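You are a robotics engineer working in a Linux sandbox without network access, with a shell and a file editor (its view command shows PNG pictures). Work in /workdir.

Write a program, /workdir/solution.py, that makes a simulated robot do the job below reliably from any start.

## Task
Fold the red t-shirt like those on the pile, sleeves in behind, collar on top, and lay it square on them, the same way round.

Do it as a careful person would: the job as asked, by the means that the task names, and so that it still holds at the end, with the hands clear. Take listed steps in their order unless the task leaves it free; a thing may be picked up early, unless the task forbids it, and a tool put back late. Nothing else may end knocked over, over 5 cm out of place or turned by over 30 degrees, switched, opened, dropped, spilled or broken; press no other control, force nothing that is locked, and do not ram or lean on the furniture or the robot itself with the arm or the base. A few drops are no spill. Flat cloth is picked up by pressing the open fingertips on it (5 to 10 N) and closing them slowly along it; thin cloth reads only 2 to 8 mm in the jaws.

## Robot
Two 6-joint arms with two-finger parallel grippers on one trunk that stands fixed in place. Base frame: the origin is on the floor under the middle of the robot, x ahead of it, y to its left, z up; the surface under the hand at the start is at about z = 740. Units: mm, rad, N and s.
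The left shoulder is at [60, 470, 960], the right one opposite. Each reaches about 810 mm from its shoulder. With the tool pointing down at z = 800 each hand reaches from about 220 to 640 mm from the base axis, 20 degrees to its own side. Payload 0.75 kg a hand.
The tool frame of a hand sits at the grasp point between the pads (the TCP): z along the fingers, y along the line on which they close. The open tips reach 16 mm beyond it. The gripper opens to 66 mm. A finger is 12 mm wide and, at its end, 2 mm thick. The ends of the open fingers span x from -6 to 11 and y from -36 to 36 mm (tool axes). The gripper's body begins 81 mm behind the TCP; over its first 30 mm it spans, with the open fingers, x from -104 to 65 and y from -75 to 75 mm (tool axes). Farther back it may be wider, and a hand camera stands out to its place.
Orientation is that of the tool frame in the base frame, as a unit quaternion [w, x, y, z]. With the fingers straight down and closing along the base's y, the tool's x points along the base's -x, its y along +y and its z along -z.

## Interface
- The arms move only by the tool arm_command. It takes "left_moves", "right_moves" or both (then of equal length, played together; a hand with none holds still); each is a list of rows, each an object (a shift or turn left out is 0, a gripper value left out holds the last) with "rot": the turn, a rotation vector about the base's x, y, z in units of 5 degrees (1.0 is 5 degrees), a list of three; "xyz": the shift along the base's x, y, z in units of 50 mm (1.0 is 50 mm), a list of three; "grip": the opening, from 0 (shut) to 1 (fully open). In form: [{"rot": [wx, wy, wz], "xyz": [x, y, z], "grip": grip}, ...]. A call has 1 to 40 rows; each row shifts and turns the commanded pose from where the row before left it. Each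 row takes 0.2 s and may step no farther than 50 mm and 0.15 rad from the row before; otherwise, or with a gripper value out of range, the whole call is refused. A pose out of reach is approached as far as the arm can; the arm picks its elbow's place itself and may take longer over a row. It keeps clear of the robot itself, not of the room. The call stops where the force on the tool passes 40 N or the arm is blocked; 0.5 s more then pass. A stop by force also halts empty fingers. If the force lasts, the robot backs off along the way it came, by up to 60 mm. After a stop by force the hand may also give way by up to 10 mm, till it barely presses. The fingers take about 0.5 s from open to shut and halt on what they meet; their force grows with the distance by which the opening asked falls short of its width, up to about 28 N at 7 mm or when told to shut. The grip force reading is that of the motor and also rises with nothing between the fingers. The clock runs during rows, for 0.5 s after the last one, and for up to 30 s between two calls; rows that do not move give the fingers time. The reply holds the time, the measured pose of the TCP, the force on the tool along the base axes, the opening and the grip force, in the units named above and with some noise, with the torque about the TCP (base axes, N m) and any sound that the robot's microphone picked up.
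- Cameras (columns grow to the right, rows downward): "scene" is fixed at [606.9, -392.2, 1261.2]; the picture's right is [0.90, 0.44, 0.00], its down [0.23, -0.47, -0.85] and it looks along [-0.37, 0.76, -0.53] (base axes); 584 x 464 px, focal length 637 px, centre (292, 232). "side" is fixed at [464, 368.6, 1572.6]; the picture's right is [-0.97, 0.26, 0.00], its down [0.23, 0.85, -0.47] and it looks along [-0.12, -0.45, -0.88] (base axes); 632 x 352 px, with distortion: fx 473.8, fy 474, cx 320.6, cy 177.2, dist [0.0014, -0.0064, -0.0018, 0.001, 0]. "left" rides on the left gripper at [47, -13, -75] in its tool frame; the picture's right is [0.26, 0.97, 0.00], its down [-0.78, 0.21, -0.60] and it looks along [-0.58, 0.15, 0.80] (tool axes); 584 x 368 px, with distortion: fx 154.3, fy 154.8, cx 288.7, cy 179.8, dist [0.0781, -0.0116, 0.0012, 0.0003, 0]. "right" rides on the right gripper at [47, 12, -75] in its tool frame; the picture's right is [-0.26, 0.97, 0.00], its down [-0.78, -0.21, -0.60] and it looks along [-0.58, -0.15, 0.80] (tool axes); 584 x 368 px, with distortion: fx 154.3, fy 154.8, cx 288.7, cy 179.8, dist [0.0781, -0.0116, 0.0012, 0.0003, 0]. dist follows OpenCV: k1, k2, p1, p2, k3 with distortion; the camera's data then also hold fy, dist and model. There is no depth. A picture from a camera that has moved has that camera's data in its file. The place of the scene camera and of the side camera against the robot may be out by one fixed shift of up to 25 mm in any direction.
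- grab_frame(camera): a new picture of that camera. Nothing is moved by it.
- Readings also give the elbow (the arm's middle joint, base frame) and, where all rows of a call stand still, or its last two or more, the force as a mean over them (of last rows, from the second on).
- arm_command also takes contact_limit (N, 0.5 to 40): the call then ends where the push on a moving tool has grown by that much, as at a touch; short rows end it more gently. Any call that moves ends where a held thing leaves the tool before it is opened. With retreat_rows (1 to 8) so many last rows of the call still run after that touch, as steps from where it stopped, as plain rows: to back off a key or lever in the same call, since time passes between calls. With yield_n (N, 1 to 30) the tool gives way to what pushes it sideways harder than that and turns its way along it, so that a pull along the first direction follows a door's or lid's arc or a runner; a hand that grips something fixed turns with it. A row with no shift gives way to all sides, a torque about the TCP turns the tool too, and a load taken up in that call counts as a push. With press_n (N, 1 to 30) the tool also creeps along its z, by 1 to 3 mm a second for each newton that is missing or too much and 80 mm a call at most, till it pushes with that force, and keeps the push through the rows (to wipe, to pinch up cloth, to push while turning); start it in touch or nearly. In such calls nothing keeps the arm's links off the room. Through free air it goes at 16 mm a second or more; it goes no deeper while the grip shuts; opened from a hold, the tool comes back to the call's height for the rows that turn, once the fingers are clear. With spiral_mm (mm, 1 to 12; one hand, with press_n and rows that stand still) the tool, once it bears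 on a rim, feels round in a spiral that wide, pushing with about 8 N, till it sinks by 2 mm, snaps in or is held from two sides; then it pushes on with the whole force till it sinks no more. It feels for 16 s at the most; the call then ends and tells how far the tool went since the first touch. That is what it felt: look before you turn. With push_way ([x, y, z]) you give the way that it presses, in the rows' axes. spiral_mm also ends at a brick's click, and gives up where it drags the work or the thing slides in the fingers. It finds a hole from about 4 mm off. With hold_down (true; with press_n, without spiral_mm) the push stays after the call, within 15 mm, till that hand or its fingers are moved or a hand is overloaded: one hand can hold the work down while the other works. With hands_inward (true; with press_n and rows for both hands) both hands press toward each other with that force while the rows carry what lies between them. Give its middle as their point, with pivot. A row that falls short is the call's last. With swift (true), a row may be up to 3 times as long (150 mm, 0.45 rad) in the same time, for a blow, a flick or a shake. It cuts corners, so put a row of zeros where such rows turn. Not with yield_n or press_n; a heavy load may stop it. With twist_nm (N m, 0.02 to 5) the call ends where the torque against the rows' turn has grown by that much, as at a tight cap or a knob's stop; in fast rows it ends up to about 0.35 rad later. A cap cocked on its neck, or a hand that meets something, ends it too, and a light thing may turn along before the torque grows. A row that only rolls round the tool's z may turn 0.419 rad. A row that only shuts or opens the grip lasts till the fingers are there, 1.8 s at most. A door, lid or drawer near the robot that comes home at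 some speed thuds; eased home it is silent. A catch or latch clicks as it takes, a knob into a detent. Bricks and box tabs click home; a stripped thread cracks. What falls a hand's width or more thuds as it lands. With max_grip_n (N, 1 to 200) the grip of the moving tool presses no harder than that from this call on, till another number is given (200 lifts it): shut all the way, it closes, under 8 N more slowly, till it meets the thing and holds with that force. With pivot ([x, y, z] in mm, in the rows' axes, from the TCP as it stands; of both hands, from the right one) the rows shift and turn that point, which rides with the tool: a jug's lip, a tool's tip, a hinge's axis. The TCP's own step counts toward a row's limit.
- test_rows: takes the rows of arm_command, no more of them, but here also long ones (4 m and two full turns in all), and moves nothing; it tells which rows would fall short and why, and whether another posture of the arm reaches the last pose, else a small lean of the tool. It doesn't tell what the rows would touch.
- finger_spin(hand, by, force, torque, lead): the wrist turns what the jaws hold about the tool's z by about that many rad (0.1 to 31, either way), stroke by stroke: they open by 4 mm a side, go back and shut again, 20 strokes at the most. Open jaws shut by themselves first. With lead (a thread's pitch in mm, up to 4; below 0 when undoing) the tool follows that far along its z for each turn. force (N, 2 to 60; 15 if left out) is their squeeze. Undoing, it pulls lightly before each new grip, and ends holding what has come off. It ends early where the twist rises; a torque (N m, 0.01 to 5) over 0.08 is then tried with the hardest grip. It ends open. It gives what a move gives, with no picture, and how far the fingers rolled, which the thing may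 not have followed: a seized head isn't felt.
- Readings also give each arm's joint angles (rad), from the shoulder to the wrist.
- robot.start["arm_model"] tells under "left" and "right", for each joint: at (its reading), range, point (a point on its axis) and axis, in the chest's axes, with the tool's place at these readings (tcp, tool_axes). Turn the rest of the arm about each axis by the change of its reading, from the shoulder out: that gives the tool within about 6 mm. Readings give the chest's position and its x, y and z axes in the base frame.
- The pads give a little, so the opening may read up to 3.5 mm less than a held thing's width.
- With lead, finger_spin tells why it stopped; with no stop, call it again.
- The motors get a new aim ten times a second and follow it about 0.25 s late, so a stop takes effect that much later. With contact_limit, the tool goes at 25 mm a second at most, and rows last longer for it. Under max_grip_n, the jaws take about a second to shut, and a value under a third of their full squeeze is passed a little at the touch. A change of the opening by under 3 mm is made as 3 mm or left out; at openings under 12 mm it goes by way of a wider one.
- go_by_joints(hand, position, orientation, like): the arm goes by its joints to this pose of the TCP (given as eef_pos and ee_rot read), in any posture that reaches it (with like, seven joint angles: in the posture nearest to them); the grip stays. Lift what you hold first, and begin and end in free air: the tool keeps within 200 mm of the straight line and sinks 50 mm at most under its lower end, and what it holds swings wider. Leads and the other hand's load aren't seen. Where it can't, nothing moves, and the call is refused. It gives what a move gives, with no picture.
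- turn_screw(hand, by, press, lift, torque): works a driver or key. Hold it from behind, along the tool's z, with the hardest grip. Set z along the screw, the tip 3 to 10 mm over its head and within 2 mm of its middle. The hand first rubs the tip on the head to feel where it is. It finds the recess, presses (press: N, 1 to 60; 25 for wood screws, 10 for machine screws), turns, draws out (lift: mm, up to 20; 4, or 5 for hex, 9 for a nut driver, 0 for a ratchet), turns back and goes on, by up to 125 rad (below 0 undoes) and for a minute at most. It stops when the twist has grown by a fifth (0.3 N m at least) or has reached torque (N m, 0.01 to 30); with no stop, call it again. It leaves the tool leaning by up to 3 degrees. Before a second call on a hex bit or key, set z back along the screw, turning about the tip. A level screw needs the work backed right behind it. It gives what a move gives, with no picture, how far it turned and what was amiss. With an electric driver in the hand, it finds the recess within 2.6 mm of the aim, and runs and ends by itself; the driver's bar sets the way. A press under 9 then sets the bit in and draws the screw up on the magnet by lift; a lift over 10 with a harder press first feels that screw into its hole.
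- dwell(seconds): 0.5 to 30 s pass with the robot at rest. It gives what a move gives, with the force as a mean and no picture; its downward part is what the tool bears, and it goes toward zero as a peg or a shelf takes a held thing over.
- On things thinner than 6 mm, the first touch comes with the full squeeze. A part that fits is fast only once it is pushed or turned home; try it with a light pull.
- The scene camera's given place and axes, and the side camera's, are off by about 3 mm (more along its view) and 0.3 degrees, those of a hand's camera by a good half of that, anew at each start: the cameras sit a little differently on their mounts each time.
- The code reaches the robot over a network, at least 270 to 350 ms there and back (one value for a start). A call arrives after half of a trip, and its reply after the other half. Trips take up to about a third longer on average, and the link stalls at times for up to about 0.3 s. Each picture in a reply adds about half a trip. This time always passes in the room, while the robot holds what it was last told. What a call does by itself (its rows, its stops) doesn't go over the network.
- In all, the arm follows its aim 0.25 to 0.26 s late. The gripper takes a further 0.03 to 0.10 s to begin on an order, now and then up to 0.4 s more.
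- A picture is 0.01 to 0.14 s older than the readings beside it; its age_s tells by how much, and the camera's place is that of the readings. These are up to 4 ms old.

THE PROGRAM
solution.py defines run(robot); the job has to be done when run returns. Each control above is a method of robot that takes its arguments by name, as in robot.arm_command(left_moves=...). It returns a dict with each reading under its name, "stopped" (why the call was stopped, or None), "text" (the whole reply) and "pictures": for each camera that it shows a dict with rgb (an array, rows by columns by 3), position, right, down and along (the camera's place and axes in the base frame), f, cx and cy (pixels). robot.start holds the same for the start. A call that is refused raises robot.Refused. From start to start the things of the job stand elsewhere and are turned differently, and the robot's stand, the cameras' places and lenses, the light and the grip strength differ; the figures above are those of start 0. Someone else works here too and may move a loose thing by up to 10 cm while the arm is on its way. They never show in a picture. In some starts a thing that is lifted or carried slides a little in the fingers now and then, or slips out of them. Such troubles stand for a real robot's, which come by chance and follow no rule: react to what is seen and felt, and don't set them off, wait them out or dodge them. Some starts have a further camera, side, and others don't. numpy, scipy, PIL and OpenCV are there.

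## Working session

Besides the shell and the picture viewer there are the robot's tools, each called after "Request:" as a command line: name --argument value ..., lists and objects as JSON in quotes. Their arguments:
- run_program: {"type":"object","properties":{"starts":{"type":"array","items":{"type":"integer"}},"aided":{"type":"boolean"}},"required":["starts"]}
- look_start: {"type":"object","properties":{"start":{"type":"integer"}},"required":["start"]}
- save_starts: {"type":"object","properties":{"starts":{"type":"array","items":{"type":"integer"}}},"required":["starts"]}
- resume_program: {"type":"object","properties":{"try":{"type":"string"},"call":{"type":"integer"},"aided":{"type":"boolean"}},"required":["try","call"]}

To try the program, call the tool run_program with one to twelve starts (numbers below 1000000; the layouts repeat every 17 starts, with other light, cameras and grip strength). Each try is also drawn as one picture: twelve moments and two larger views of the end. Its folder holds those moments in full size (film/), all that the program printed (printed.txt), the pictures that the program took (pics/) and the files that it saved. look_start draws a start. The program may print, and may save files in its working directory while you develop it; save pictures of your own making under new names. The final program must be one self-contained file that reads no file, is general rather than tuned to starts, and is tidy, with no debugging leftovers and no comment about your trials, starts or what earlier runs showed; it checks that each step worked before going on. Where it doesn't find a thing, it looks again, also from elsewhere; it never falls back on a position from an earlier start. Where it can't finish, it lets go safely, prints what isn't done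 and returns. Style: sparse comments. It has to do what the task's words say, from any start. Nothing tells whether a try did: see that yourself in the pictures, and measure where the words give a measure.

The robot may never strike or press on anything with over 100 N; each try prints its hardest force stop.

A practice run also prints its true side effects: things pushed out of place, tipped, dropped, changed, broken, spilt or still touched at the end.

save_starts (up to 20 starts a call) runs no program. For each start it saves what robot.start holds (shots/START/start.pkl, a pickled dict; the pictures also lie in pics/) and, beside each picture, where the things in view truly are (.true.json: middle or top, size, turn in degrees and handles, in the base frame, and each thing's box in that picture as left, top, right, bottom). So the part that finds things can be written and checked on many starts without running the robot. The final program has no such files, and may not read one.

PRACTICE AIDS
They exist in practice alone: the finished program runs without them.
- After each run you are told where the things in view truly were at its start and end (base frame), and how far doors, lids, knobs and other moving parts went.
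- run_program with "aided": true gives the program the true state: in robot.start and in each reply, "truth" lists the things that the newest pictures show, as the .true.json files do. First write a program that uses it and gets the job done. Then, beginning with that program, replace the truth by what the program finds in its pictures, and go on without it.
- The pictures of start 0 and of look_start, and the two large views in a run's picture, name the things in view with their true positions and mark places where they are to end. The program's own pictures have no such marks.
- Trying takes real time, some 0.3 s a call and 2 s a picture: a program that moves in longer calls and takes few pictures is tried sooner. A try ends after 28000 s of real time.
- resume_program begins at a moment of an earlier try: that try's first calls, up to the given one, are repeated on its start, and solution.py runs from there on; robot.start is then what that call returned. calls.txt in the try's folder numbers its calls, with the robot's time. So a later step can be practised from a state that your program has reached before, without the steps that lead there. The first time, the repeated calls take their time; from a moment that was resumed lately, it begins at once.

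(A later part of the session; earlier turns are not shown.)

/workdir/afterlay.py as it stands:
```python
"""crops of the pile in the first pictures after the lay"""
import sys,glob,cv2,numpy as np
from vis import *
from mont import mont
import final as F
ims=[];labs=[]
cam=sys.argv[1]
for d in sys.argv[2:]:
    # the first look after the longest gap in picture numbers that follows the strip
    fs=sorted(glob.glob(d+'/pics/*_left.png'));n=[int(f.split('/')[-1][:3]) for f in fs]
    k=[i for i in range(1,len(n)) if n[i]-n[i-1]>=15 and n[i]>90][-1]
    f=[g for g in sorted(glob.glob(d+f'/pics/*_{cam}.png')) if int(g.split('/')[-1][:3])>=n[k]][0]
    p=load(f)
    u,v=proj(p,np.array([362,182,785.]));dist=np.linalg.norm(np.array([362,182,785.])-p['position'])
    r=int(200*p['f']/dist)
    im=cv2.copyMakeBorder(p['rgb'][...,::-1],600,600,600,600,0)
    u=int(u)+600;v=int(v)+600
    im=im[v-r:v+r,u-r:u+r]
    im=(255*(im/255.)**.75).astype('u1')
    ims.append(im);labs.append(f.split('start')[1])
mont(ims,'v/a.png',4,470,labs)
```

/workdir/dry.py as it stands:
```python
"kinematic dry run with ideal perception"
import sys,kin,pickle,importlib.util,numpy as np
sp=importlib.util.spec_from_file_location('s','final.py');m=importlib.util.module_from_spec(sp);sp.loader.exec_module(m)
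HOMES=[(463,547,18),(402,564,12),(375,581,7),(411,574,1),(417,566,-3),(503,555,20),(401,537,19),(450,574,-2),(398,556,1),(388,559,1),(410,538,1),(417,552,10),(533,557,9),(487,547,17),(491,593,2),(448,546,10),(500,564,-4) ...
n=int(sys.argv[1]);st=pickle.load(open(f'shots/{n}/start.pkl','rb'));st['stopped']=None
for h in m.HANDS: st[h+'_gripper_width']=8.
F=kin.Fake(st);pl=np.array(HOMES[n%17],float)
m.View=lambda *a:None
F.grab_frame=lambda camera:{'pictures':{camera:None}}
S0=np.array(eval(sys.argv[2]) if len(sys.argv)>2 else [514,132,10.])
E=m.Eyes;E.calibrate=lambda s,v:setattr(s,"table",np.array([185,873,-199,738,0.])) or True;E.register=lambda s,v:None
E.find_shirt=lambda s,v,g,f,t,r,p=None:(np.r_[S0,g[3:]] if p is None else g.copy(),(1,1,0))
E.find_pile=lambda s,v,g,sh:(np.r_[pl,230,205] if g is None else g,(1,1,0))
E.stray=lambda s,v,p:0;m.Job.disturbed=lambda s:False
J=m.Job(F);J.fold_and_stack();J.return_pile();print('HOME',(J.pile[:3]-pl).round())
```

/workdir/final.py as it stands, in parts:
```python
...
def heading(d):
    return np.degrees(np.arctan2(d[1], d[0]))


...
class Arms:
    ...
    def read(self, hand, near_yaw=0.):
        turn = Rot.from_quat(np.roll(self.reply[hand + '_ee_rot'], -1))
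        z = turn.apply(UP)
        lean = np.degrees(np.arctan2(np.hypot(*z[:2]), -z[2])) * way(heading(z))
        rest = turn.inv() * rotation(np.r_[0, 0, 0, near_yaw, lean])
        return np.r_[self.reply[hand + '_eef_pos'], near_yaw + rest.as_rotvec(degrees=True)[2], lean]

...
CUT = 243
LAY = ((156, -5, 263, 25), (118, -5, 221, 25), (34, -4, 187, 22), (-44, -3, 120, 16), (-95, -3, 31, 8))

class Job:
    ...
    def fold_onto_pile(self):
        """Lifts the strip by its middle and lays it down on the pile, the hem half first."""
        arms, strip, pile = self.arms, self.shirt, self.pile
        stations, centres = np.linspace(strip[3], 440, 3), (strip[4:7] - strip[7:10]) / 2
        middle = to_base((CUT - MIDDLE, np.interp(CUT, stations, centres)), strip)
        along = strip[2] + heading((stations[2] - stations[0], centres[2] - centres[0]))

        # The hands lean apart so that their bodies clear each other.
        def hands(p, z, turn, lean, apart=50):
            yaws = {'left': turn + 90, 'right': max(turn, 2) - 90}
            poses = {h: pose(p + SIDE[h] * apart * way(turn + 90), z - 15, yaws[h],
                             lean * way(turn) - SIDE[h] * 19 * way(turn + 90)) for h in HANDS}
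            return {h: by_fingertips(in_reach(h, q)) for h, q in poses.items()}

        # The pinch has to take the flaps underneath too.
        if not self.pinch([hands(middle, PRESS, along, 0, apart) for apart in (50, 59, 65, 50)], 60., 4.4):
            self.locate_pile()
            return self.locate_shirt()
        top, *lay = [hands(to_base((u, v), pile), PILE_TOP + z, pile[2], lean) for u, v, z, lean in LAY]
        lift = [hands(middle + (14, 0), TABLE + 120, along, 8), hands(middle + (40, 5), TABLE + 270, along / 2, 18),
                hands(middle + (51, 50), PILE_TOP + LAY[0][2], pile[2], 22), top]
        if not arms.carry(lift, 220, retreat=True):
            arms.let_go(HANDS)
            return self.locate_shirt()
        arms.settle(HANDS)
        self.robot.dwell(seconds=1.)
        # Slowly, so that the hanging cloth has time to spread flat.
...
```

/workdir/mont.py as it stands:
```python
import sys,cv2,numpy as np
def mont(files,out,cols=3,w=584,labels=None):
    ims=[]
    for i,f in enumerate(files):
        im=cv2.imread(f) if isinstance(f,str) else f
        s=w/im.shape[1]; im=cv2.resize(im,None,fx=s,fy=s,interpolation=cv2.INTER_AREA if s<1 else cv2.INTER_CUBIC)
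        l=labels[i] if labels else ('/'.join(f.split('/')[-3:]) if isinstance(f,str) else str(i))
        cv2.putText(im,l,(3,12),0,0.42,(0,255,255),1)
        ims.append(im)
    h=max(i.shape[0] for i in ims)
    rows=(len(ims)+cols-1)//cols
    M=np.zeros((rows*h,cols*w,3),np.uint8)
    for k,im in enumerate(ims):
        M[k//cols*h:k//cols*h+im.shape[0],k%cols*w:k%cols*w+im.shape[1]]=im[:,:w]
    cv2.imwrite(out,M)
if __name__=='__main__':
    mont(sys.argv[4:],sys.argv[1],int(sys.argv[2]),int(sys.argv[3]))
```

Request:
run_program --starts '[188,191,194,195,196,197,198,199,200,201,204,208]'

```text
start 188: the program ran to its end; ended at 291 s after 147 calls; force stops 0; side effects: none; picture: runs/038_start188/film.png
truly, at the start (base frame, mm): red t-shirt middle [514.0, 132.0, 742.0], its own corners (two of the hem, then the upper outer ends) [[226.0, 266.0, 742.0], [290.0, -93.0, 743.0], [687.0, -116.0, 743.0], [591.0, 424.0, 743.0]], the middle of its top edge [734.0, 171.0, 742.0], 100% lying open; folded red t-shirt middle [402.0, 564.0, 771.0], turned -78.0 degrees; folded red t-shirt middle [413.0, 577.0, 750.0], turned -81.0 degrees
truly, at the end (base frame, mm): red t-shirt middle [400.0, 573.0, 795.0], its own corners (two of the hem, then the upper outer ends) [[475.0, 622.0, 791.0], [513.0, 534.0, 787.0], [483.0, 599.0, 796.0], [444.0, 582.0, 786.0]], the middle of its top edge [532.0, 596.0, 773.0], 30% lying open; folded red t-shirt middle [408.0, 569.0, 771.0], turned -82.0 degrees; folded red t-shirt middle [418.0, 578.0, 750.0], turned -81.0 degrees

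start 191: the program ran to its end; ended at 296 s after 144 calls; force stops 0; side effects: none; picture: runs/038_start191/film.png
truly, at the start (base frame, mm): red t-shirt middle [514.0, 132.0, 742.0], its own corners (two of the hem, then the upper outer ends) [[226.0, 266.0, 742.0], [290.0, -93.0, 743.0], [687.0, -117.0, 743.0], [591.0, 424.0, 743.0]], the middle of its top edge [735.0, 170.0, 742.0], 100% lying open; folded red t-shirt middle [417.0, 566.0, 771.0], turned -93.0 degrees; folded red t-shirt middle [426.0, 566.0, 750.0], turned -96.0 degrees
truly, at the end (base frame, mm): red t-shirt middle [413.0, 582.0, 796.0], its own corners (two of the hem, then the upper outer ends) [[527.0, 621.0, 789.0], [504.0, 543.0, 796.0], [490.0, 613.0, 802.0], [461.0, 587.0, 788.0]], the middle of its top edge [540.0, 563.0, 778.0], 29% lying open; folded red t-shirt middle [418.0, 573.0, 771.0], turned -98.0 degrees; folded red t-shirt middle [426.0, 564.0, 750.0], turned -98.0 degrees

start 194: the program ran to its end; ended at 313 s after 152 calls; force stops 0; side effects: none; picture: runs/038_start194/film.png
truly, at the start (base frame, mm): red t-shirt middle [514.0, 132.0, 742.0], its own corners (two of the hem, then the upper outer ends) [[226.0, 266.0, 742.0], [290.0, -93.0, 743.0], [687.0, -117.0, 743.0], [591.0, 424.0, 743.0]], the middle of its top edge [735.0, 170.0, 742.0], 100% lying open; folded red t-shirt middle [450.0, 574.0, 771.0], turned -92.0 degrees; folded red t-shirt middle [459.0, 576.0, 750.0], turned -94.0 degrees
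truly, at the end (base frame, mm): red t-shirt middle [438.0, 580.0, 796.0], its own corners (two of the hem, then the upper outer ends) [[531.0, 596.0, 799.0], [556.0, 516.0, 790.0], [521.0, 602.0, 803.0], [489.0, 574.0, 788.0]], the middle of its top edge [563.0, 578.0, 780.0], 28% lying open; folded red t-shirt middle [443.0, 572.0, 771.0], turned -97.0 degrees

start 195: the program ran to its end; ended at 286 s after 144 calls; force stops 0; side effects: none; picture: runs/038_start195/film.png
truly, at the start (base frame, mm): red t-shirt middle [514.0, 132.0, 742.0], its own corners (two of the hem, then the upper outer ends) [[226.0, 266.0, 742.0], [290.0, -93.0, 743.0], [687.0, -116.0, 743.0], [591.0, 424.0, 743.0]], the middle of its top edge [734.0, 171.0, 742.0], 100% lying open; folded red t-shirt middle [398.0, 556.0, 771.0], turned -89.0 degrees; folded red t-shirt middle [407.0, 561.0, 750.0], turned -91.0 degrees
truly, at the end (base frame, mm): red t-shirt middle [398.0, 549.0, 796.0], its own corners (two of the hem, then the upper outer ends) [[512.0, 614.0, 788.0], [483.0, 529.0, 795.0], [459.0, 570.0, 797.0], [460.0, 536.0, 798.0]], the middle of its top edge [525.0, 530.0, 776.0], 29% lying open; folded red t-shirt middle [400.0, 548.0, 771.0], turned -93.0 degrees; folded red t-shirt middle [409.0, 543.0, 750.0], turned -95.0 degrees

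start 196: the program ran to its end; ended at 290 s after 144 calls; force stops 0; side effects: none; picture: runs/038_start196/film.png
truly, at the start (base frame, mm): red t-shirt middle [514.0, 132.0, 742.0], its own corners (two of the hem, then the upper outer ends) [[226.0, 266.0, 742.0], [290.0, -93.0, 743.0], [687.0, -117.0, 743.0], [591.0, 424.0, 743.0]], the middle of its top edge [735.0, 170.0, 742.0], 100% lying open; folded red t-shirt middle [388.0, 559.0, 771.0], turned -89.0 degrees; folded red t-shirt middle [397.0, 563.0, 750.0], turned -91.0 degrees
truly, at the end (base frame, mm): red t-shirt middle [377.0, 560.0, 795.0], its own corners (two of the hem, then the upper outer ends) [[477.0, 595.0, 794.0], [477.0, 548.0, 797.0], [439.0, 588.0, 797.0], [424.0, 523.0, 790.0]], the middle of its top edge [503.0, 553.0, 780.0], 28% lying open; folded red t-shirt middle [384.0, 551.0, 771.0], turned -91.0 degrees; folded red t-shirt middle [392.0, 554.0, 750.0], turned -90.0 degrees

start 197: the program ran to its end; ended at 295 s after 144 calls; force stops 0; side effects: none; picture: runs/038_start197/film.png
truly, at the start (base frame, mm): red t-shirt middle [514.0, 132.0, 742.0], its own corners (two of the hem, then the upper outer ends) [[226.0, 266.0, 742.0], [290.0, -93.0, 743.0], [687.0, -117.0, 743.0], [591.0, 424.0, 743.0]], the middle of its top edge [735.0, 170.0, 742.0], 100% lying open; folded red t-shirt middle [410.0, 538.0, 771.0], turned -89.0 degrees; folded red t-shirt middle [419.0, 542.0, 750.0], turned -92.0 degrees
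truly, at the end (base frame, mm): red t-shirt middle [419.0, 547.0, 795.0], its own corners (two of the hem, then the upper outer ends) [[542.0, 632.0, 802.0], [526.0, 512.0, 786.0], [486.0, 575.0, 792.0], [466.0, 531.0, 790.0]], the middle of its top edge [538.0, 549.0, 782.0], 28% lying open; folded red t-shirt middle [418.0, 543.0, 771.0], turned -94.0 degrees; folded red t-shirt middle [427.0, 540.0, 750.0], turned -95.0 degrees

start 198: the program ran to its end; ended at 310 s after 152 calls; force stops 0; side effects: none; picture: runs/038_start198/film.png
truly, at the start (base frame, mm): red t-shirt middle [514.0, 132.0, 742.0], its own corners (two of the hem, then the upper outer ends) [[226.0, 266.0, 742.0], [290.0, -93.0, 743.0], [687.0, -117.0, 743.0], [591.0, 424.0, 743.0]], the middle of its top edge [735.0, 170.0, 742.0], 100% lying open; folded red t-shirt middle [417.0, 552.0, 771.0], turned -80.0 degrees; folded red t-shirt middle [428.0, 565.0, 750.0], turned -83.0 degrees
truly, at the end (base frame, mm): red t-shirt middle [408.0, 545.0, 793.0], its own corners (two of the hem, then the upper outer ends) [[518.0, 658.0, 795.0], [514.0, 529.0, 792.0], [468.0, 573.0, 803.0], [469.0, 566.0, 787.0]], the middle of its top edge [532.0, 539.0, 783.0], 29% lying open; folded red t-shirt middle [412.0, 550.0, 771.0], turned -82.0 degrees; folded red t-shirt middle [424.0, 554.0, 750.0], turned -81.0 degrees

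start 199: the program ran to its end; ended at 332 s after 168 calls; force stops 0; side effects: none; picture: runs/038_start199/film.png
truly, at the start (base frame, mm): red t-shirt middle [514.0, 132.0, 742.0], its own corners (two of the hem, then the upper outer ends) [[226.0, 266.0, 742.0], [290.0, -93.0, 743.0], [687.0, -117.0, 743.0], [591.0, 424.0, 743.0]], the middle of its top edge [735.0, 170.0, 742.0], 100% lying open; folded red t-shirt middle [533.0, 557.0, 771.0], turned -81.0 degrees; folded red t-shirt middle [545.0, 569.0, 750.0], turned -84.0 degrees
truly, at the end (base frame, mm): red t-shirt middle [544.0, 575.0, 794.0], its own corners (two of the hem, then the upper outer ends) [[664.0, 654.0, 781.0], [675.0, 532.0, 784.0], [594.0, 610.0, 795.0], [590.0, 589.0, 787.0]], the middle of its top edge [661.0, 594.0, 784.0], 27% lying open; folded red t-shirt middle [537.0, 572.0, 771.0], turned -84.0 degrees; folded red t-shirt middle [540.0, 567.0, 750.0], turned -85.0 degrees

start 200: the program ran to its end; ended at 339 s after 162 calls; force stops 0; side effects: none; picture: runs/038_start200/film.png
truly, at the start (base frame, mm): red t-shirt middle [514.0, 132.0, 742.0], its own corners (two of the hem, then the upper outer ends) [[226.0, 266.0, 742.0], [290.0, -93.0, 743.0], [687.0, -116.0, 743.0], [591.0, 424.0, 743.0]], the middle of its top edge [734.0, 171.0, 742.0], 100% lying open; folded red t-shirt middle [487.0, 548.0, 771.0], turned -73.0 degrees; folded red t-shirt middle [497.0, 561.0, 750.0], turned -76.0 degrees
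truly, at the end (base frame, mm): red t-shirt middle [469.0, 552.0, 796.0], its own corners (two of the hem, then the upper outer ends) [[563.0, 610.0, 791.0], [550.0, 558.0, 795.0], [522.0, 597.0, 803.0], [524.0, 533.0, 794.0]], the middle of its top edge [596.0, 569.0, 776.0], 28% lying open; folded red t-shirt middle [474.0, 542.0, 771.0], turned -84.0 degrees; folded red t-shirt middle [486.0, 549.0, 750.0], turned -84.0 degrees

start 201: the program ran to its end; ended at 329 s after 168 calls; force stops 0; side effects: none; picture: runs/038_start201/film.png
truly, at the start (base frame, mm): red t-shirt middle [514.0, 132.0, 742.0], its own corners (two of the hem, then the upper outer ends) [[226.0, 266.0, 742.0], [290.0, -93.0, 743.0], [687.0, -117.0, 743.0], [591.0, 424.0, 743.0]], the middle of its top edge [735.0, 170.0, 742.0], 100% lying open
truly, at the end (base frame, mm): red t-shirt middle [498.0, 598.0, 796.0], its own corners (two of the hem, then the upper outer ends) [[604.0, 635.0, 786.0], [614.0, 574.0, 787.0], [557.0, 636.0, 802.0], [554.0, 602.0, 796.0]], the middle of its top edge [617.0, 609.0, 777.0], 28% lying open; folded red t-shirt middle [495.0, 595.0, 771.0], turned -88.0 degrees; folded red t-shirt middle [496.0, 595.0, 750.0], turned -90.0 degrees

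start 204: the program ran to its end; ended at 332 s after 168 calls; force stops 0; side effects: none; picture: runs/038_start204/film.png
truly, at the start (base frame, mm): red t-shirt middle [514.0, 132.0, 742.0], its own corners (two of the hem, then the upper outer ends) [[226.0, 266.0, 742.0], [290.0, -93.0, 743.0], [687.0, -116.0, 743.0], [591.0, 424.0, 743.0]], the middle of its top edge [734.0, 171.0, 742.0], 100% lying open; folded red t-shirt middle [463.0, 547.0, 771.0], turned -72.0 degrees; folded red t-shirt middle [472.0, 561.0, 750.0], turned -74.0 degrees
truly, at the end (base frame, mm): red t-shirt middle [466.0, 559.0, 796.0], its own corners (two of the hem, then the upper outer ends) [[552.0, 657.0, 786.0], [563.0, 540.0, 792.0], [540.0, 585.0, 795.0], [504.0, 576.0, 789.0]], the middle of its top edge [594.0, 588.0, 773.0], 29% lying open; folded red t-shirt middle [473.0, 545.0, 771.0], turned -84.0 degrees; folded red t-shirt middle [484.0, 552.0, 750.0], turned -84.0 degrees

start 208: the program ran to its end; ended at 289 s after 145 calls; force stops 0; side effects: none; picture: runs/038_start208/film.png
truly, at the start (base frame, mm): red t-shirt middle [514.0, 132.0, 742.0], its own corners (two of the hem, then the upper outer ends) [[226.0, 266.0, 742.0], [290.0, -93.0, 743.0], [687.0, -116.0, 743.0], [591.0, 424.0, 743.0]], the middle of its top edge [734.0, 171.0, 742.0], 100% lying open; folded red t-shirt middle [417.0, 566.0, 771.0], turned -93.0 degrees; folded red t-shirt middle [426.0, 566.0, 750.0], turned -96.0 degrees
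truly, at the end (base frame, mm): red t-shirt middle [415.0, 567.0, 796.0], its own corners (two of the hem, then the upper outer ends) [[525.0, 638.0, 793.0], [488.0, 532.0, 788.0], [495.0, 561.0, 804.0], [488.0, 569.0, 787.0]], the middle of its top edge [541.0, 546.0, 774.0], 30% lying open; folded red t-shirt middle [417.0, 566.0, 771.0], turned -98.0 degrees; folded red t-shirt middle [424.0, 557.0, 750.0], turned -98.0 degrees
```

```bash
cd /workdir; cmp final.py solution.py && echo same; cat runs/038_start*/printed.txt; cat > truth_038.txt <<'E'
188 408 569 -82 400 573
191 418 573 -98 413 582
194 443 572 -97 438 580
195 400 548 -93 398 549
196 384 551 -91 377 560
197 418 543 -94 419 547
198 412 550 -82 408 545
199 537 572 -84 544 575
200 474 542 -84 469 552
201 495 595 -88 498 598
204 473 545 -84 466 559
208 417 566 -98 415 567
E
python3 meas.py 038; cp v/a.png v/b.png; python3 afterlay.py scene runs/038_start*
```

```text
same
188 true middle off [-7.  5.] | width [198, 204, 212, 219, 218] length [247, 249, 253] | sides [(100, -98), (102, -102), (109, -103), (116, -103), (115, -103)] ends [(-126, 121), (-136, 113), (-136, 117)]
191 true middle off [-6.  8.] | width [194, 201, 208, 211, 197] length [240, 243, 240] | sides [(106, -88), (111, -90), (116, -92), (121, -90), (106, -91)] ends [(-125, 115), (-135, 108), (-126, 114)]
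194 true middle off [-6.  7.] | width [190, 195, 204, 211, 200] length [229, 211, 245] | sides [(95, -95), (100, -95), (110, -94), (117, -94), (107, -93)] ends [(-117, 112), (-106, 105), (-139, 106)]
195 true middle off [-2.  1.] | width [193, 193, 203, 216, 224] length [237, 239, 229] | sides [(92, -101), (91, -102), (93, -110), (103, -113), (110, -114)] ends [(-109, 128), (-113, 126), (-103, 126)]
196 true middle off [-7.  9.] | width [194, 196, 200, 202, 211] length [237, 215, 241] | sides [(101, -93), (101, -95), (101, -99), (102, -100), (108, -103)] ends [(-113, 124), (-96, 119), (-120, 121)]
197 true middle off [1. 4.] | width [182, 196, 208, 217, 211] length [232, 200, 242] | sides [(92, -90), (100, -96), (111, -97), (117, -100), (114, -97)] ends [(-103, 129), (-80, 120), (-112, 130)]
198 true middle off [-5. -4.] | width [196, 208, 215, 214, 201] length [244, 201, 229] | sides [(97, -99), (102, -106), (107, -108), (110, -104), (107, -94)] ends [(-126, 118), (-90, 111), (-117, 112)]
199 true middle off [7. 2.] | width [194, 199, 206, 213, 209] length [233, 206, 238] | sides [(99, -95), (101, -98), (105, -101), (108, -105), (111, -98)] ends [(-112, 121), (-88, 118), (-110, 128)]
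200 true middle off [-4. 10.] | width [192, 196, 201, 209, 203] length [234, 207, 241] | sides [(98, -94), (102, -94), (106, -95), (115, -94), (112, -91)] ends [(-118, 116), (-99, 108), (-131, 110)]
201 true middle off [3. 3.] | width [190, 197, 203, 211, 218] length [236, 214, 236] | sides [(96, -94), (100, -97), (106, -97), (111, -100), (117, -101)] ends [(-107, 129), (-95, 119), (-115, 121)]
204 true middle off [-5. 15.] | width [194, 200, 209, 219, 205] length [239, 240, 248] | sides [(98, -96), (101, -99), (108, -101), (117, -102), (108, -97)] ends [(-113, 126), (-122, 118), (-129, 119)]
208 true middle off [-2.  1.] | width [191, 200, 208, 222, 214] length [239, 240, 242] | sides [(97, -94), (104, -96), (111, -97), (124, -98), (114, -100)] ends [(-126, 113), (-132, 108), (-130, 112)]
```

View /workdir/v/b.png

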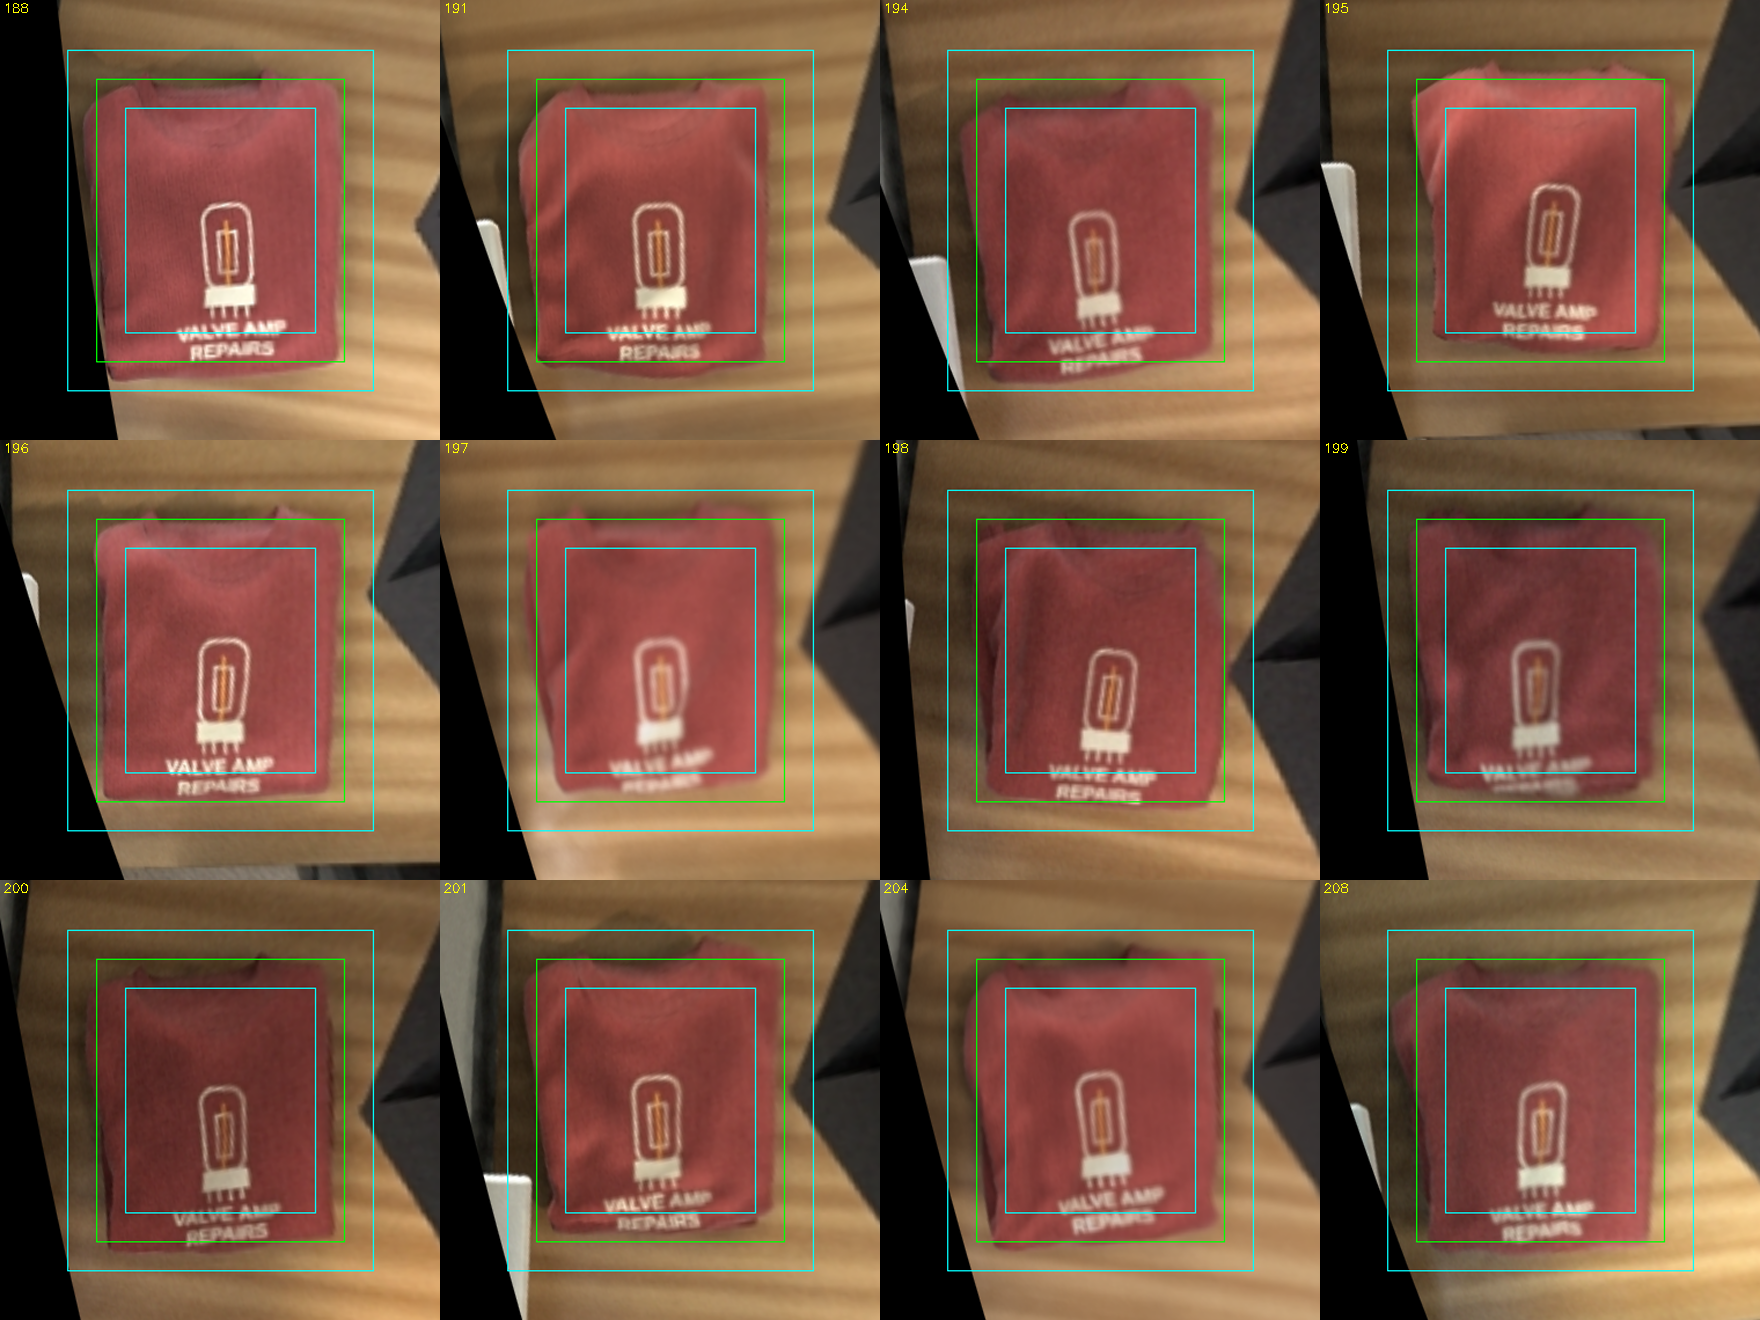

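View /workdir/v/a.png

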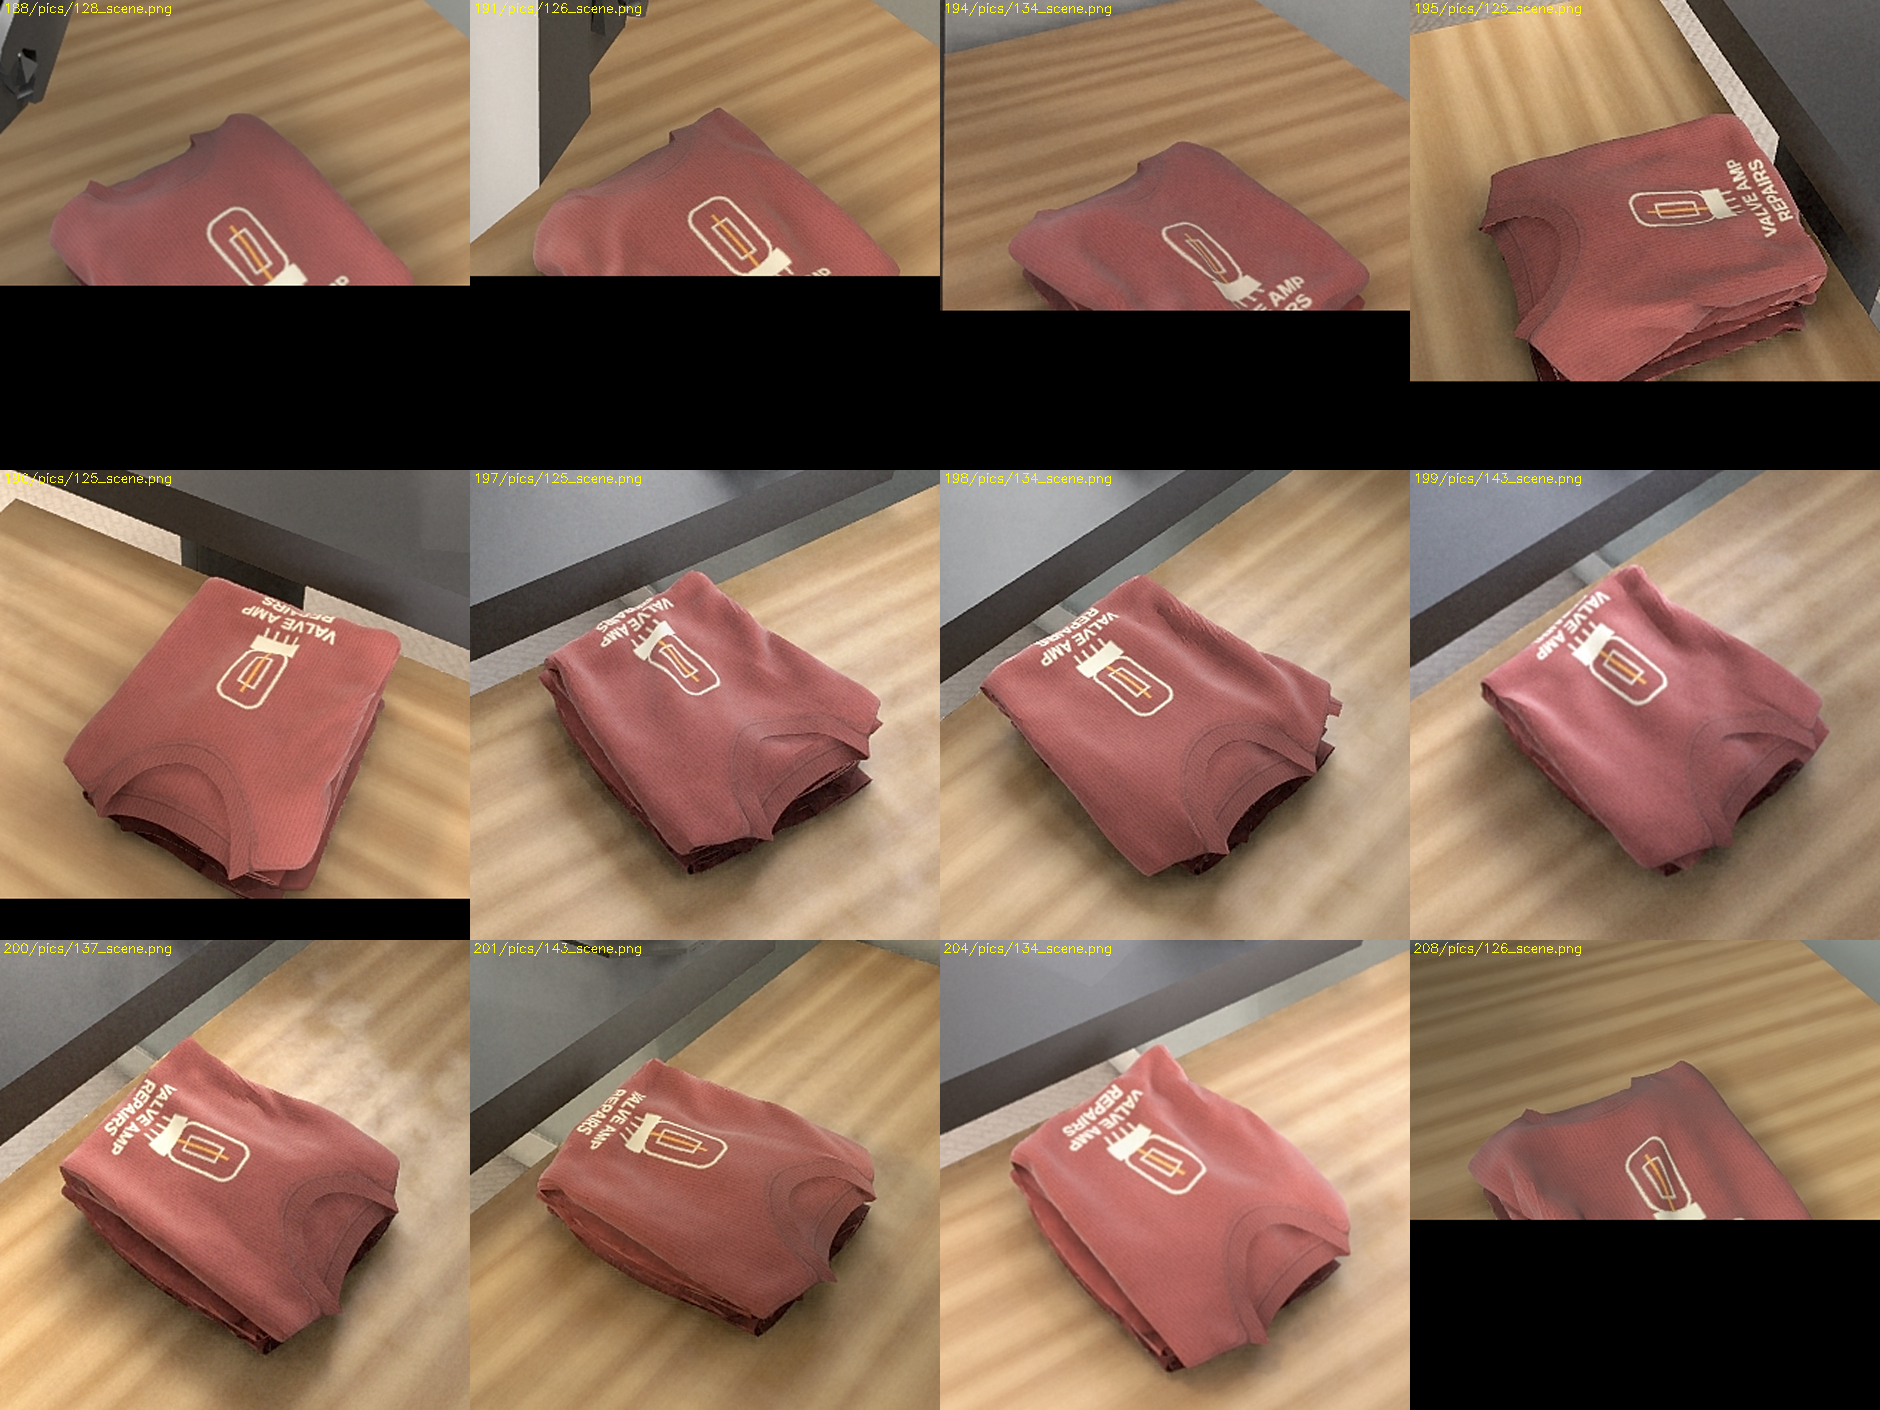

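```bash
cd /workdir && cp final.py final_038.py && python3 - <<'E'
s=open('final.py').read()
def rep(a,b):
    global s
    assert s.count(a)==1,a
    s=s.replace(a,b)
rep("LAY = ((156, -5, 263, 25), (118, -5, 221, 25), (34, -4, 187, 22), (-44, -3, 120, 16), (-95, -3, 31, 8))",
    "LAY = ((156, -13, 263, 25), (118, -12, 221, 25), (34, -9, 187, 22), (-44, -6, 120, 16), (-94, -4, 31, 8))\n"
    "# The hanging cloth drifts to the left, so the hands stand askew by this much on the strip and over the pile.\n"
    "SKEW = (-1.5, -3.)")
rep("along = strip[2] + heading((stations[2] - stations[0], centres[2] - centres[0]))",
    "along = strip[2] + heading((stations[2] - stations[0], centres[2] - centres[0])) + SKEW[0]")
rep("PILE_TOP + z, pile[2], lean) for u, v, z, lean in LAY]","PILE_TOP + z, pile[2] + SKEW[1], lean) for u, v, z, lean in LAY]")
open('final.py','w').write(s)
E
diff final.py final_038.py; awk 'length>120' final.py; cp final.py solution.py; for l in 0 12; do timeout 250 python3 dry.py $l 2>&1 | grep '!!!!\|short\|HOME\|Error' | head -5; done; cmp final.py solution.py && echo same
```

```text
611,613c611
< LAY = ((156, -13, 263, 25), (118, -12, 221, 25), (34, -9, 187, 22), (-44, -6, 120, 16), (-94, -4, 31, 8))
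< # The hanging cloth drifts to the left, so the hands stand askew by this much on the strip and over the pile.
< SKEW = (-1.5, -3.)
---
> LAY = ((156, -5, 263, 25), (118, -5, 221, 25), (34, -4, 187, 22), (-44, -3, 120, 16), (-95, -3, 31, 8))
861c859
<         along = strip[2] + heading((stations[2] - stations[0], centres[2] - centres[0])) + SKEW[0]
---
>         along = strip[2] + heading((stations[2] - stations[0], centres[2] - centres[0]))
874c872
<         top, *lay = [hands(to_base((u, v), pile), PILE_TOP + z, pile[2] + SKEW[1], lean) for u, v, z, lean in LAY]
---
>         top, *lay = [hands(to_base((u, v), pile), PILE_TOP + z, pile[2], lean) for u, v, z, lean in LAY]
HOME [-10.  -3.  -8.]
HOME [-0.  1. -6.]
same
```

Request:
run_program --starts '[189,190,192,193,202,203,205,212,214,215,221,225]'

```text
start 189: the program ran to its end; ended at 302 s after 147 calls; force stops 0; side effects: none; picture: runs/039_start189/film.png
truly, at the start (base frame, mm): red t-shirt middle [514.0, 132.0, 742.0], its own corners (two of the hem, then the upper outer ends) [[226.0, 266.0, 742.0], [290.0, -93.0, 743.0], [687.0, -116.0, 743.0], [591.0, 424.0, 743.0]], the middle of its top edge [734.0, 171.0, 742.0], 100% lying open; folded red t-shirt middle [375.0, 581.0, 771.0], turned -83.0 degrees; folded red t-shirt middle [387.0, 591.0, 750.0], turned -86.0 degrees
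truly, at the end (base frame, mm): red t-shirt middle [372.0, 582.0, 798.0], its own corners (two of the hem, then the upper outer ends) [[468.0, 624.0, 786.0], [460.0, 573.0, 787.0], [435.0, 614.0, 796.0], [420.0, 584.0, 789.0]], the middle of its top edge [506.0, 582.0, 776.0], 29% lying open; folded red t-shirt middle [380.0, 579.0, 771.0], turned -86.0 degrees; folded red t-shirt middle [391.0, 585.0, 750.0], turned -86.0 degrees

start 190: the program ran to its end; ended at 288 s after 147 calls; force stops 0; side effects: none; picture: runs/039_start190/film.png
truly, at the start (base frame, mm): red t-shirt middle [514.0, 132.0, 742.0], its own corners (two of the hem, then the upper outer ends) [[226.0, 266.0, 742.0], [290.0, -93.0, 743.0], [687.0, -116.0, 743.0], [591.0, 424.0, 743.0]], the middle of its top edge [734.0, 171.0, 742.0], 100% lying open; folded red t-shirt middle [411.0, 574.0, 771.0], turned -89.0 degrees; folded red t-shirt middle [419.0, 578.0, 750.0], turned -92.0 degrees
truly, at the end (base frame, mm): red t-shirt middle [420.0, 568.0, 795.0], its own corners (two of the hem, then the upper outer ends) [[530.0, 592.0, 786.0], [519.0, 530.0, 792.0], [510.0, 583.0, 794.0], [462.0, 544.0, 790.0]], the middle of its top edge [541.0, 583.0, 777.0], 27% lying open; folded red t-shirt middle [418.0, 571.0, 771.0], turned -91.0 degrees; folded red t-shirt middle [426.0, 571.0, 750.0], turned -92.0 degrees

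start 192: the program ran to its end; ended at 349 s after 177 calls; force stops 0; side effects: none; picture: runs/039_start192/film.png
truly, at the start (base frame, mm): red t-shirt middle [514.0, 132.0, 742.0], its own corners (two of the hem, then the upper outer ends) [[226.0, 266.0, 742.0], [290.0, -93.0, 743.0], [687.0, -117.0, 743.0], [591.0, 424.0, 743.0]], the middle of its top edge [735.0, 170.0, 742.0], 100% lying open; folded red t-shirt middle [503.0, 555.0, 771.0], turned -70.0 degrees; folded red t-shirt middle [511.0, 567.0, 750.0], turned -72.0 degrees
truly, at the end (base frame, mm): red t-shirt middle [486.0, 551.0, 795.0], its own corners (two of the hem, then the upper outer ends) [[588.0, 629.0, 785.0], [609.0, 504.0, 789.0], [554.0, 584.0, 794.0], [529.0, 561.0, 788.0]], the middle of its top edge [611.0, 569.0, 778.0], 29% lying open; folded red t-shirt middle [488.0, 548.0, 771.0], turned -79.0 degrees; folded red t-shirt middle [501.0, 548.0, 750.0], turned -79.0 degrees

start 193: the program ran to its end; ended at 313 s after 152 calls; force stops 0; side effects: none; picture: runs/039_start193/film.png
truly, at the start (base frame, mm): red t-shirt middle [514.0, 132.0, 742.0], its own corners (two of the hem, then the upper outer ends) [[226.0, 266.0, 742.0], [290.0, -93.0, 743.0], [687.0, -117.0, 743.0], [591.0, 424.0, 743.0]], the middle of its top edge [735.0, 170.0, 742.0], 100% lying open; folded red t-shirt middle [401.0, 537.0, 771.0], turned -71.0 degrees; folded red t-shirt middle [410.0, 549.0, 750.0], turned -74.0 degrees
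truly, at the end (base frame, mm): red t-shirt middle [420.0, 546.0, 794.0], its own corners (two of the hem, then the upper outer ends) [[507.0, 632.0, 786.0], [517.0, 542.0, 789.0], [487.0, 590.0, 789.0], [463.0, 560.0, 788.0]], the middle of its top edge [536.0, 592.0, 774.0], 29% lying open; folded red t-shirt middle [418.0, 550.0, 771.0], turned -70.0 degrees; folded red t-shirt middle [431.0, 552.0, 750.0], turned -71.0 degrees

start 202: the program ran to its end; ended at 333 s after 162 calls; force stops 0; side effects: none; picture: runs/039_start202/film.png
truly, at the start (base frame, mm): red t-shirt middle [514.0, 132.0, 742.0], its own corners (two of the hem, then the upper outer ends) [[226.0, 266.0, 742.0], [290.0, -93.0, 743.0], [687.0, -116.0, 743.0], [591.0, 424.0, 743.0]], the middle of its top edge [734.0, 171.0, 742.0], 100% lying open; folded red t-shirt middle [448.0, 546.0, 771.0], turned -80.0 degrees
truly, at the end (base frame, mm): red t-shirt middle [463.0, 555.0, 796.0], its own corners (two of the hem, then the upper outer ends) [[579.0, 628.0, 787.0], [550.0, 540.0, 790.0], [544.0, 561.0, 793.0], [521.0, 573.0, 787.0]], the middle of its top edge [585.0, 569.0, 782.0], 28% lying open; folded red t-shirt middle [467.0, 557.0, 771.0], turned -85.0 degrees

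start 203: the program ran to its end; ended at 385 s after 185 calls; force stops 0; side effects: none; picture: runs/039_start203/film.png
truly, at the start (base frame, mm): red t-shirt middle [514.0, 132.0, 742.0], its own corners (two of the hem, then the upper outer ends) [[226.0, 266.0, 742.0], [290.0, -93.0, 743.0], [687.0, -116.0, 743.0], [591.0, 424.0, 743.0]], the middle of its top edge [734.0, 171.0, 742.0], 100% lying open; folded red t-shirt middle [500.0, 564.0, 771.0], turned -94.0 degrees; folded red t-shirt middle [509.0, 563.0, 750.0], turned -96.0 degrees
truly, at the end (base frame, mm): red t-shirt middle [462.0, 557.0, 795.0], its own corners (two of the hem, then the upper outer ends) [[557.0, 601.0, 786.0], [542.0, 518.0, 790.0], [531.0, 572.0, 791.0], [528.0, 566.0, 786.0]], the middle of its top edge [597.0, 517.0, 783.0], 30% lying open; folded red t-shirt middle [485.0, 562.0, 771.0], turned -91.0 degrees; folded red t-shirt middle [482.0, 552.0, 750.0], turned -93.0 degrees

start 205: the program ran to its end; ended at 313 s after 149 calls; force stops 0; side effects: none; picture: runs/039_start205/film.png
truly, at the start (base frame, mm): red t-shirt middle [514.0, 132.0, 742.0], its own corners (two of the hem, then the upper outer ends) [[226.0, 266.0, 742.0], [290.0, -93.0, 743.0], [687.0, -117.0, 743.0], [591.0, 424.0, 743.0]], the middle of its top edge [735.0, 170.0, 742.0], 100% lying open; folded red t-shirt middle [402.0, 564.0, 771.0], turned -78.0 degrees; folded red t-shirt middle [413.0, 577.0, 750.0], turned -81.0 degrees
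truly, at the end (base frame, mm): red t-shirt middle [415.0, 573.0, 795.0], its own corners (two of the hem, then the upper outer ends) [[503.0, 633.0, 790.0], [517.0, 565.0, 787.0], [481.0, 621.0, 795.0], [455.0, 572.0, 787.0]], the middle of its top edge [542.0, 601.0, 776.0], 28% lying open; folded red t-shirt middle [419.0, 570.0, 771.0], turned -80.0 degrees

start 212: the program ran to its end; ended at 294 s after 145 calls; force stops 0; side effects: none; picture: runs/039_start212/film.png
truly, at the start (base frame, mm): red t-shirt middle [514.0, 132.0, 742.0], its own corners (two of the hem, then the upper outer ends) [[226.0, 266.0, 742.0], [290.0, -93.0, 743.0], [687.0, -116.0, 743.0], [591.0, 424.0, 743.0]], the middle of its top edge [734.0, 171.0, 742.0], 100% lying open; folded red t-shirt middle [398.0, 556.0, 771.0], turned -89.0 degrees
truly, at the end (base frame, mm): red t-shirt middle [398.0, 556.0, 795.0], its own corners (two of the hem, then the upper outer ends) [[510.0, 600.0, 789.0], [483.0, 515.0, 787.0], [476.0, 554.0, 791.0], [439.0, 542.0, 786.0]], the middle of its top edge [522.0, 552.0, 774.0], 29% lying open; folded red t-shirt middle [397.0, 551.0, 771.0], turned -94.0 degrees; folded red t-shirt middle [406.0, 549.0, 750.0], turned -94.0 degrees

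start 214: the program ran to its end; ended at 295 s after 146 calls; force stops 0; side effects: none; picture: runs/039_start214/film.png
truly, at the start (base frame, mm): red t-shirt middle [514.0, 132.0, 742.0], its own corners (two of the hem, then the upper outer ends) [[226.0, 266.0, 742.0], [290.0, -93.0, 743.0], [687.0, -116.0, 743.0], [591.0, 424.0, 743.0]], the middle of its top edge [734.0, 171.0, 742.0], 100% lying open; folded red t-shirt middle [410.0, 538.0, 771.0], turned -89.0 degrees; folded red t-shirt middle [418.0, 542.0, 750.0], turned -92.0 degrees
truly, at the end (base frame, mm): red t-shirt middle [414.0, 539.0, 796.0], its own corners (two of the hem, then the upper outer ends) [[523.0, 576.0, 789.0], [497.0, 506.0, 790.0], [488.0, 556.0, 792.0], [476.0, 526.0, 787.0]], the middle of its top edge [538.0, 530.0, 772.0], 28% lying open; folded red t-shirt middle [412.0, 540.0, 771.0], turned -95.0 degrees; folded red t-shirt middle [420.0, 535.0, 750.0], turned -96.0 degrees

start 215: the program ran to its end; ended at 293 s after 152 calls; force stops 0; side effects: none; picture: runs/039_start215/film.png
truly, at the start (base frame, mm): red t-shirt middle [514.0, 132.0, 742.0], its own corners (two of the hem, then the upper outer ends) [[226.0, 266.0, 742.0], [290.0, -93.0, 743.0], [687.0, -116.0, 743.0], [591.0, 424.0, 743.0]], the middle of its top edge [734.0, 171.0, 742.0], 100% lying open; folded red t-shirt middle [417.0, 553.0, 771.0], turned -80.0 degrees; folded red t-shirt middle [428.0, 565.0, 750.0], turned -83.0 degrees
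truly, at the end (base frame, mm): red t-shirt middle [425.0, 551.0, 793.0], its own corners (two of the hem, then the upper outer ends) [[533.0, 621.0, 787.0], [536.0, 514.0, 788.0], [506.0, 567.0, 799.0], [469.0, 555.0, 790.0]], the middle of its top edge [546.0, 582.0, 781.0], 30% lying open; folded red t-shirt middle [430.0, 556.0, 771.0], turned -84.0 degrees; folded red t-shirt middle [444.0, 554.0, 750.0], turned -85.0 degrees

start 221: the program ran to its end; ended at 352 s after 178 calls; force stops 0; side effects: none; picture: runs/039_start221/film.png
truly, at the start (base frame, mm): red t-shirt middle [514.0, 132.0, 742.0], its own corners (two of the hem, then the upper outer ends) [[226.0, 266.0, 742.0], [290.0, -93.0, 743.0], [687.0, -116.0, 743.0], [591.0, 424.0, 743.0]], the middle of its top edge [734.0, 171.0, 742.0], 100% lying open; folded red t-shirt middle [463.0, 547.0, 771.0], turned -72.0 degrees; folded red t-shirt middle [472.0, 561.0, 750.0], turned -74.0 degrees
truly, at the end (base frame, mm): red t-shirt middle [466.0, 550.0, 795.0], its own corners (two of the hem, then the upper outer ends) [[550.0, 600.0, 791.0], [580.0, 520.0, 788.0], [551.0, 587.0, 791.0], [512.0, 535.0, 786.0]], the middle of its top edge [586.0, 596.0, 777.0], 29% lying open; folded red t-shirt middle [472.0, 548.0, 771.0], turned -76.0 degrees; folded red t-shirt middle [482.0, 554.0, 750.0], turned -77.0 degrees

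start 225: the program ran to its end; ended at 293 s after 146 calls; force stops 0; side effects: none; picture: runs/039_start225/film.png
truly, at the start (base frame, mm): red t-shirt middle [514.0, 132.0, 742.0], its own corners (two of the hem, then the upper outer ends) [[226.0, 266.0, 742.0], [290.0, -93.0, 743.0], [687.0, -116.0, 743.0], [591.0, 424.0, 743.0]], the middle of its top edge [734.0, 171.0, 742.0], 100% lying open; folded red t-shirt middle [417.0, 566.0, 771.0], turned -93.0 degrees; folded red t-shirt middle [426.0, 566.0, 750.0], turned -96.0 degrees
truly, at the end (base frame, mm): red t-shirt middle [416.0, 571.0, 796.0], its own corners (two of the hem, then the upper outer ends) [[528.0, 595.0, 786.0], [482.0, 533.0, 785.0], [495.0, 576.0, 795.0], [468.0, 559.0, 799.0]], the middle of its top edge [544.0, 557.0, 774.0], 29% lying open; folded red t-shirt middle [419.0, 569.0, 771.0], turned -99.0 degrees; folded red t-shirt middle [427.0, 559.0, 750.0], turned -98.0 degrees
```

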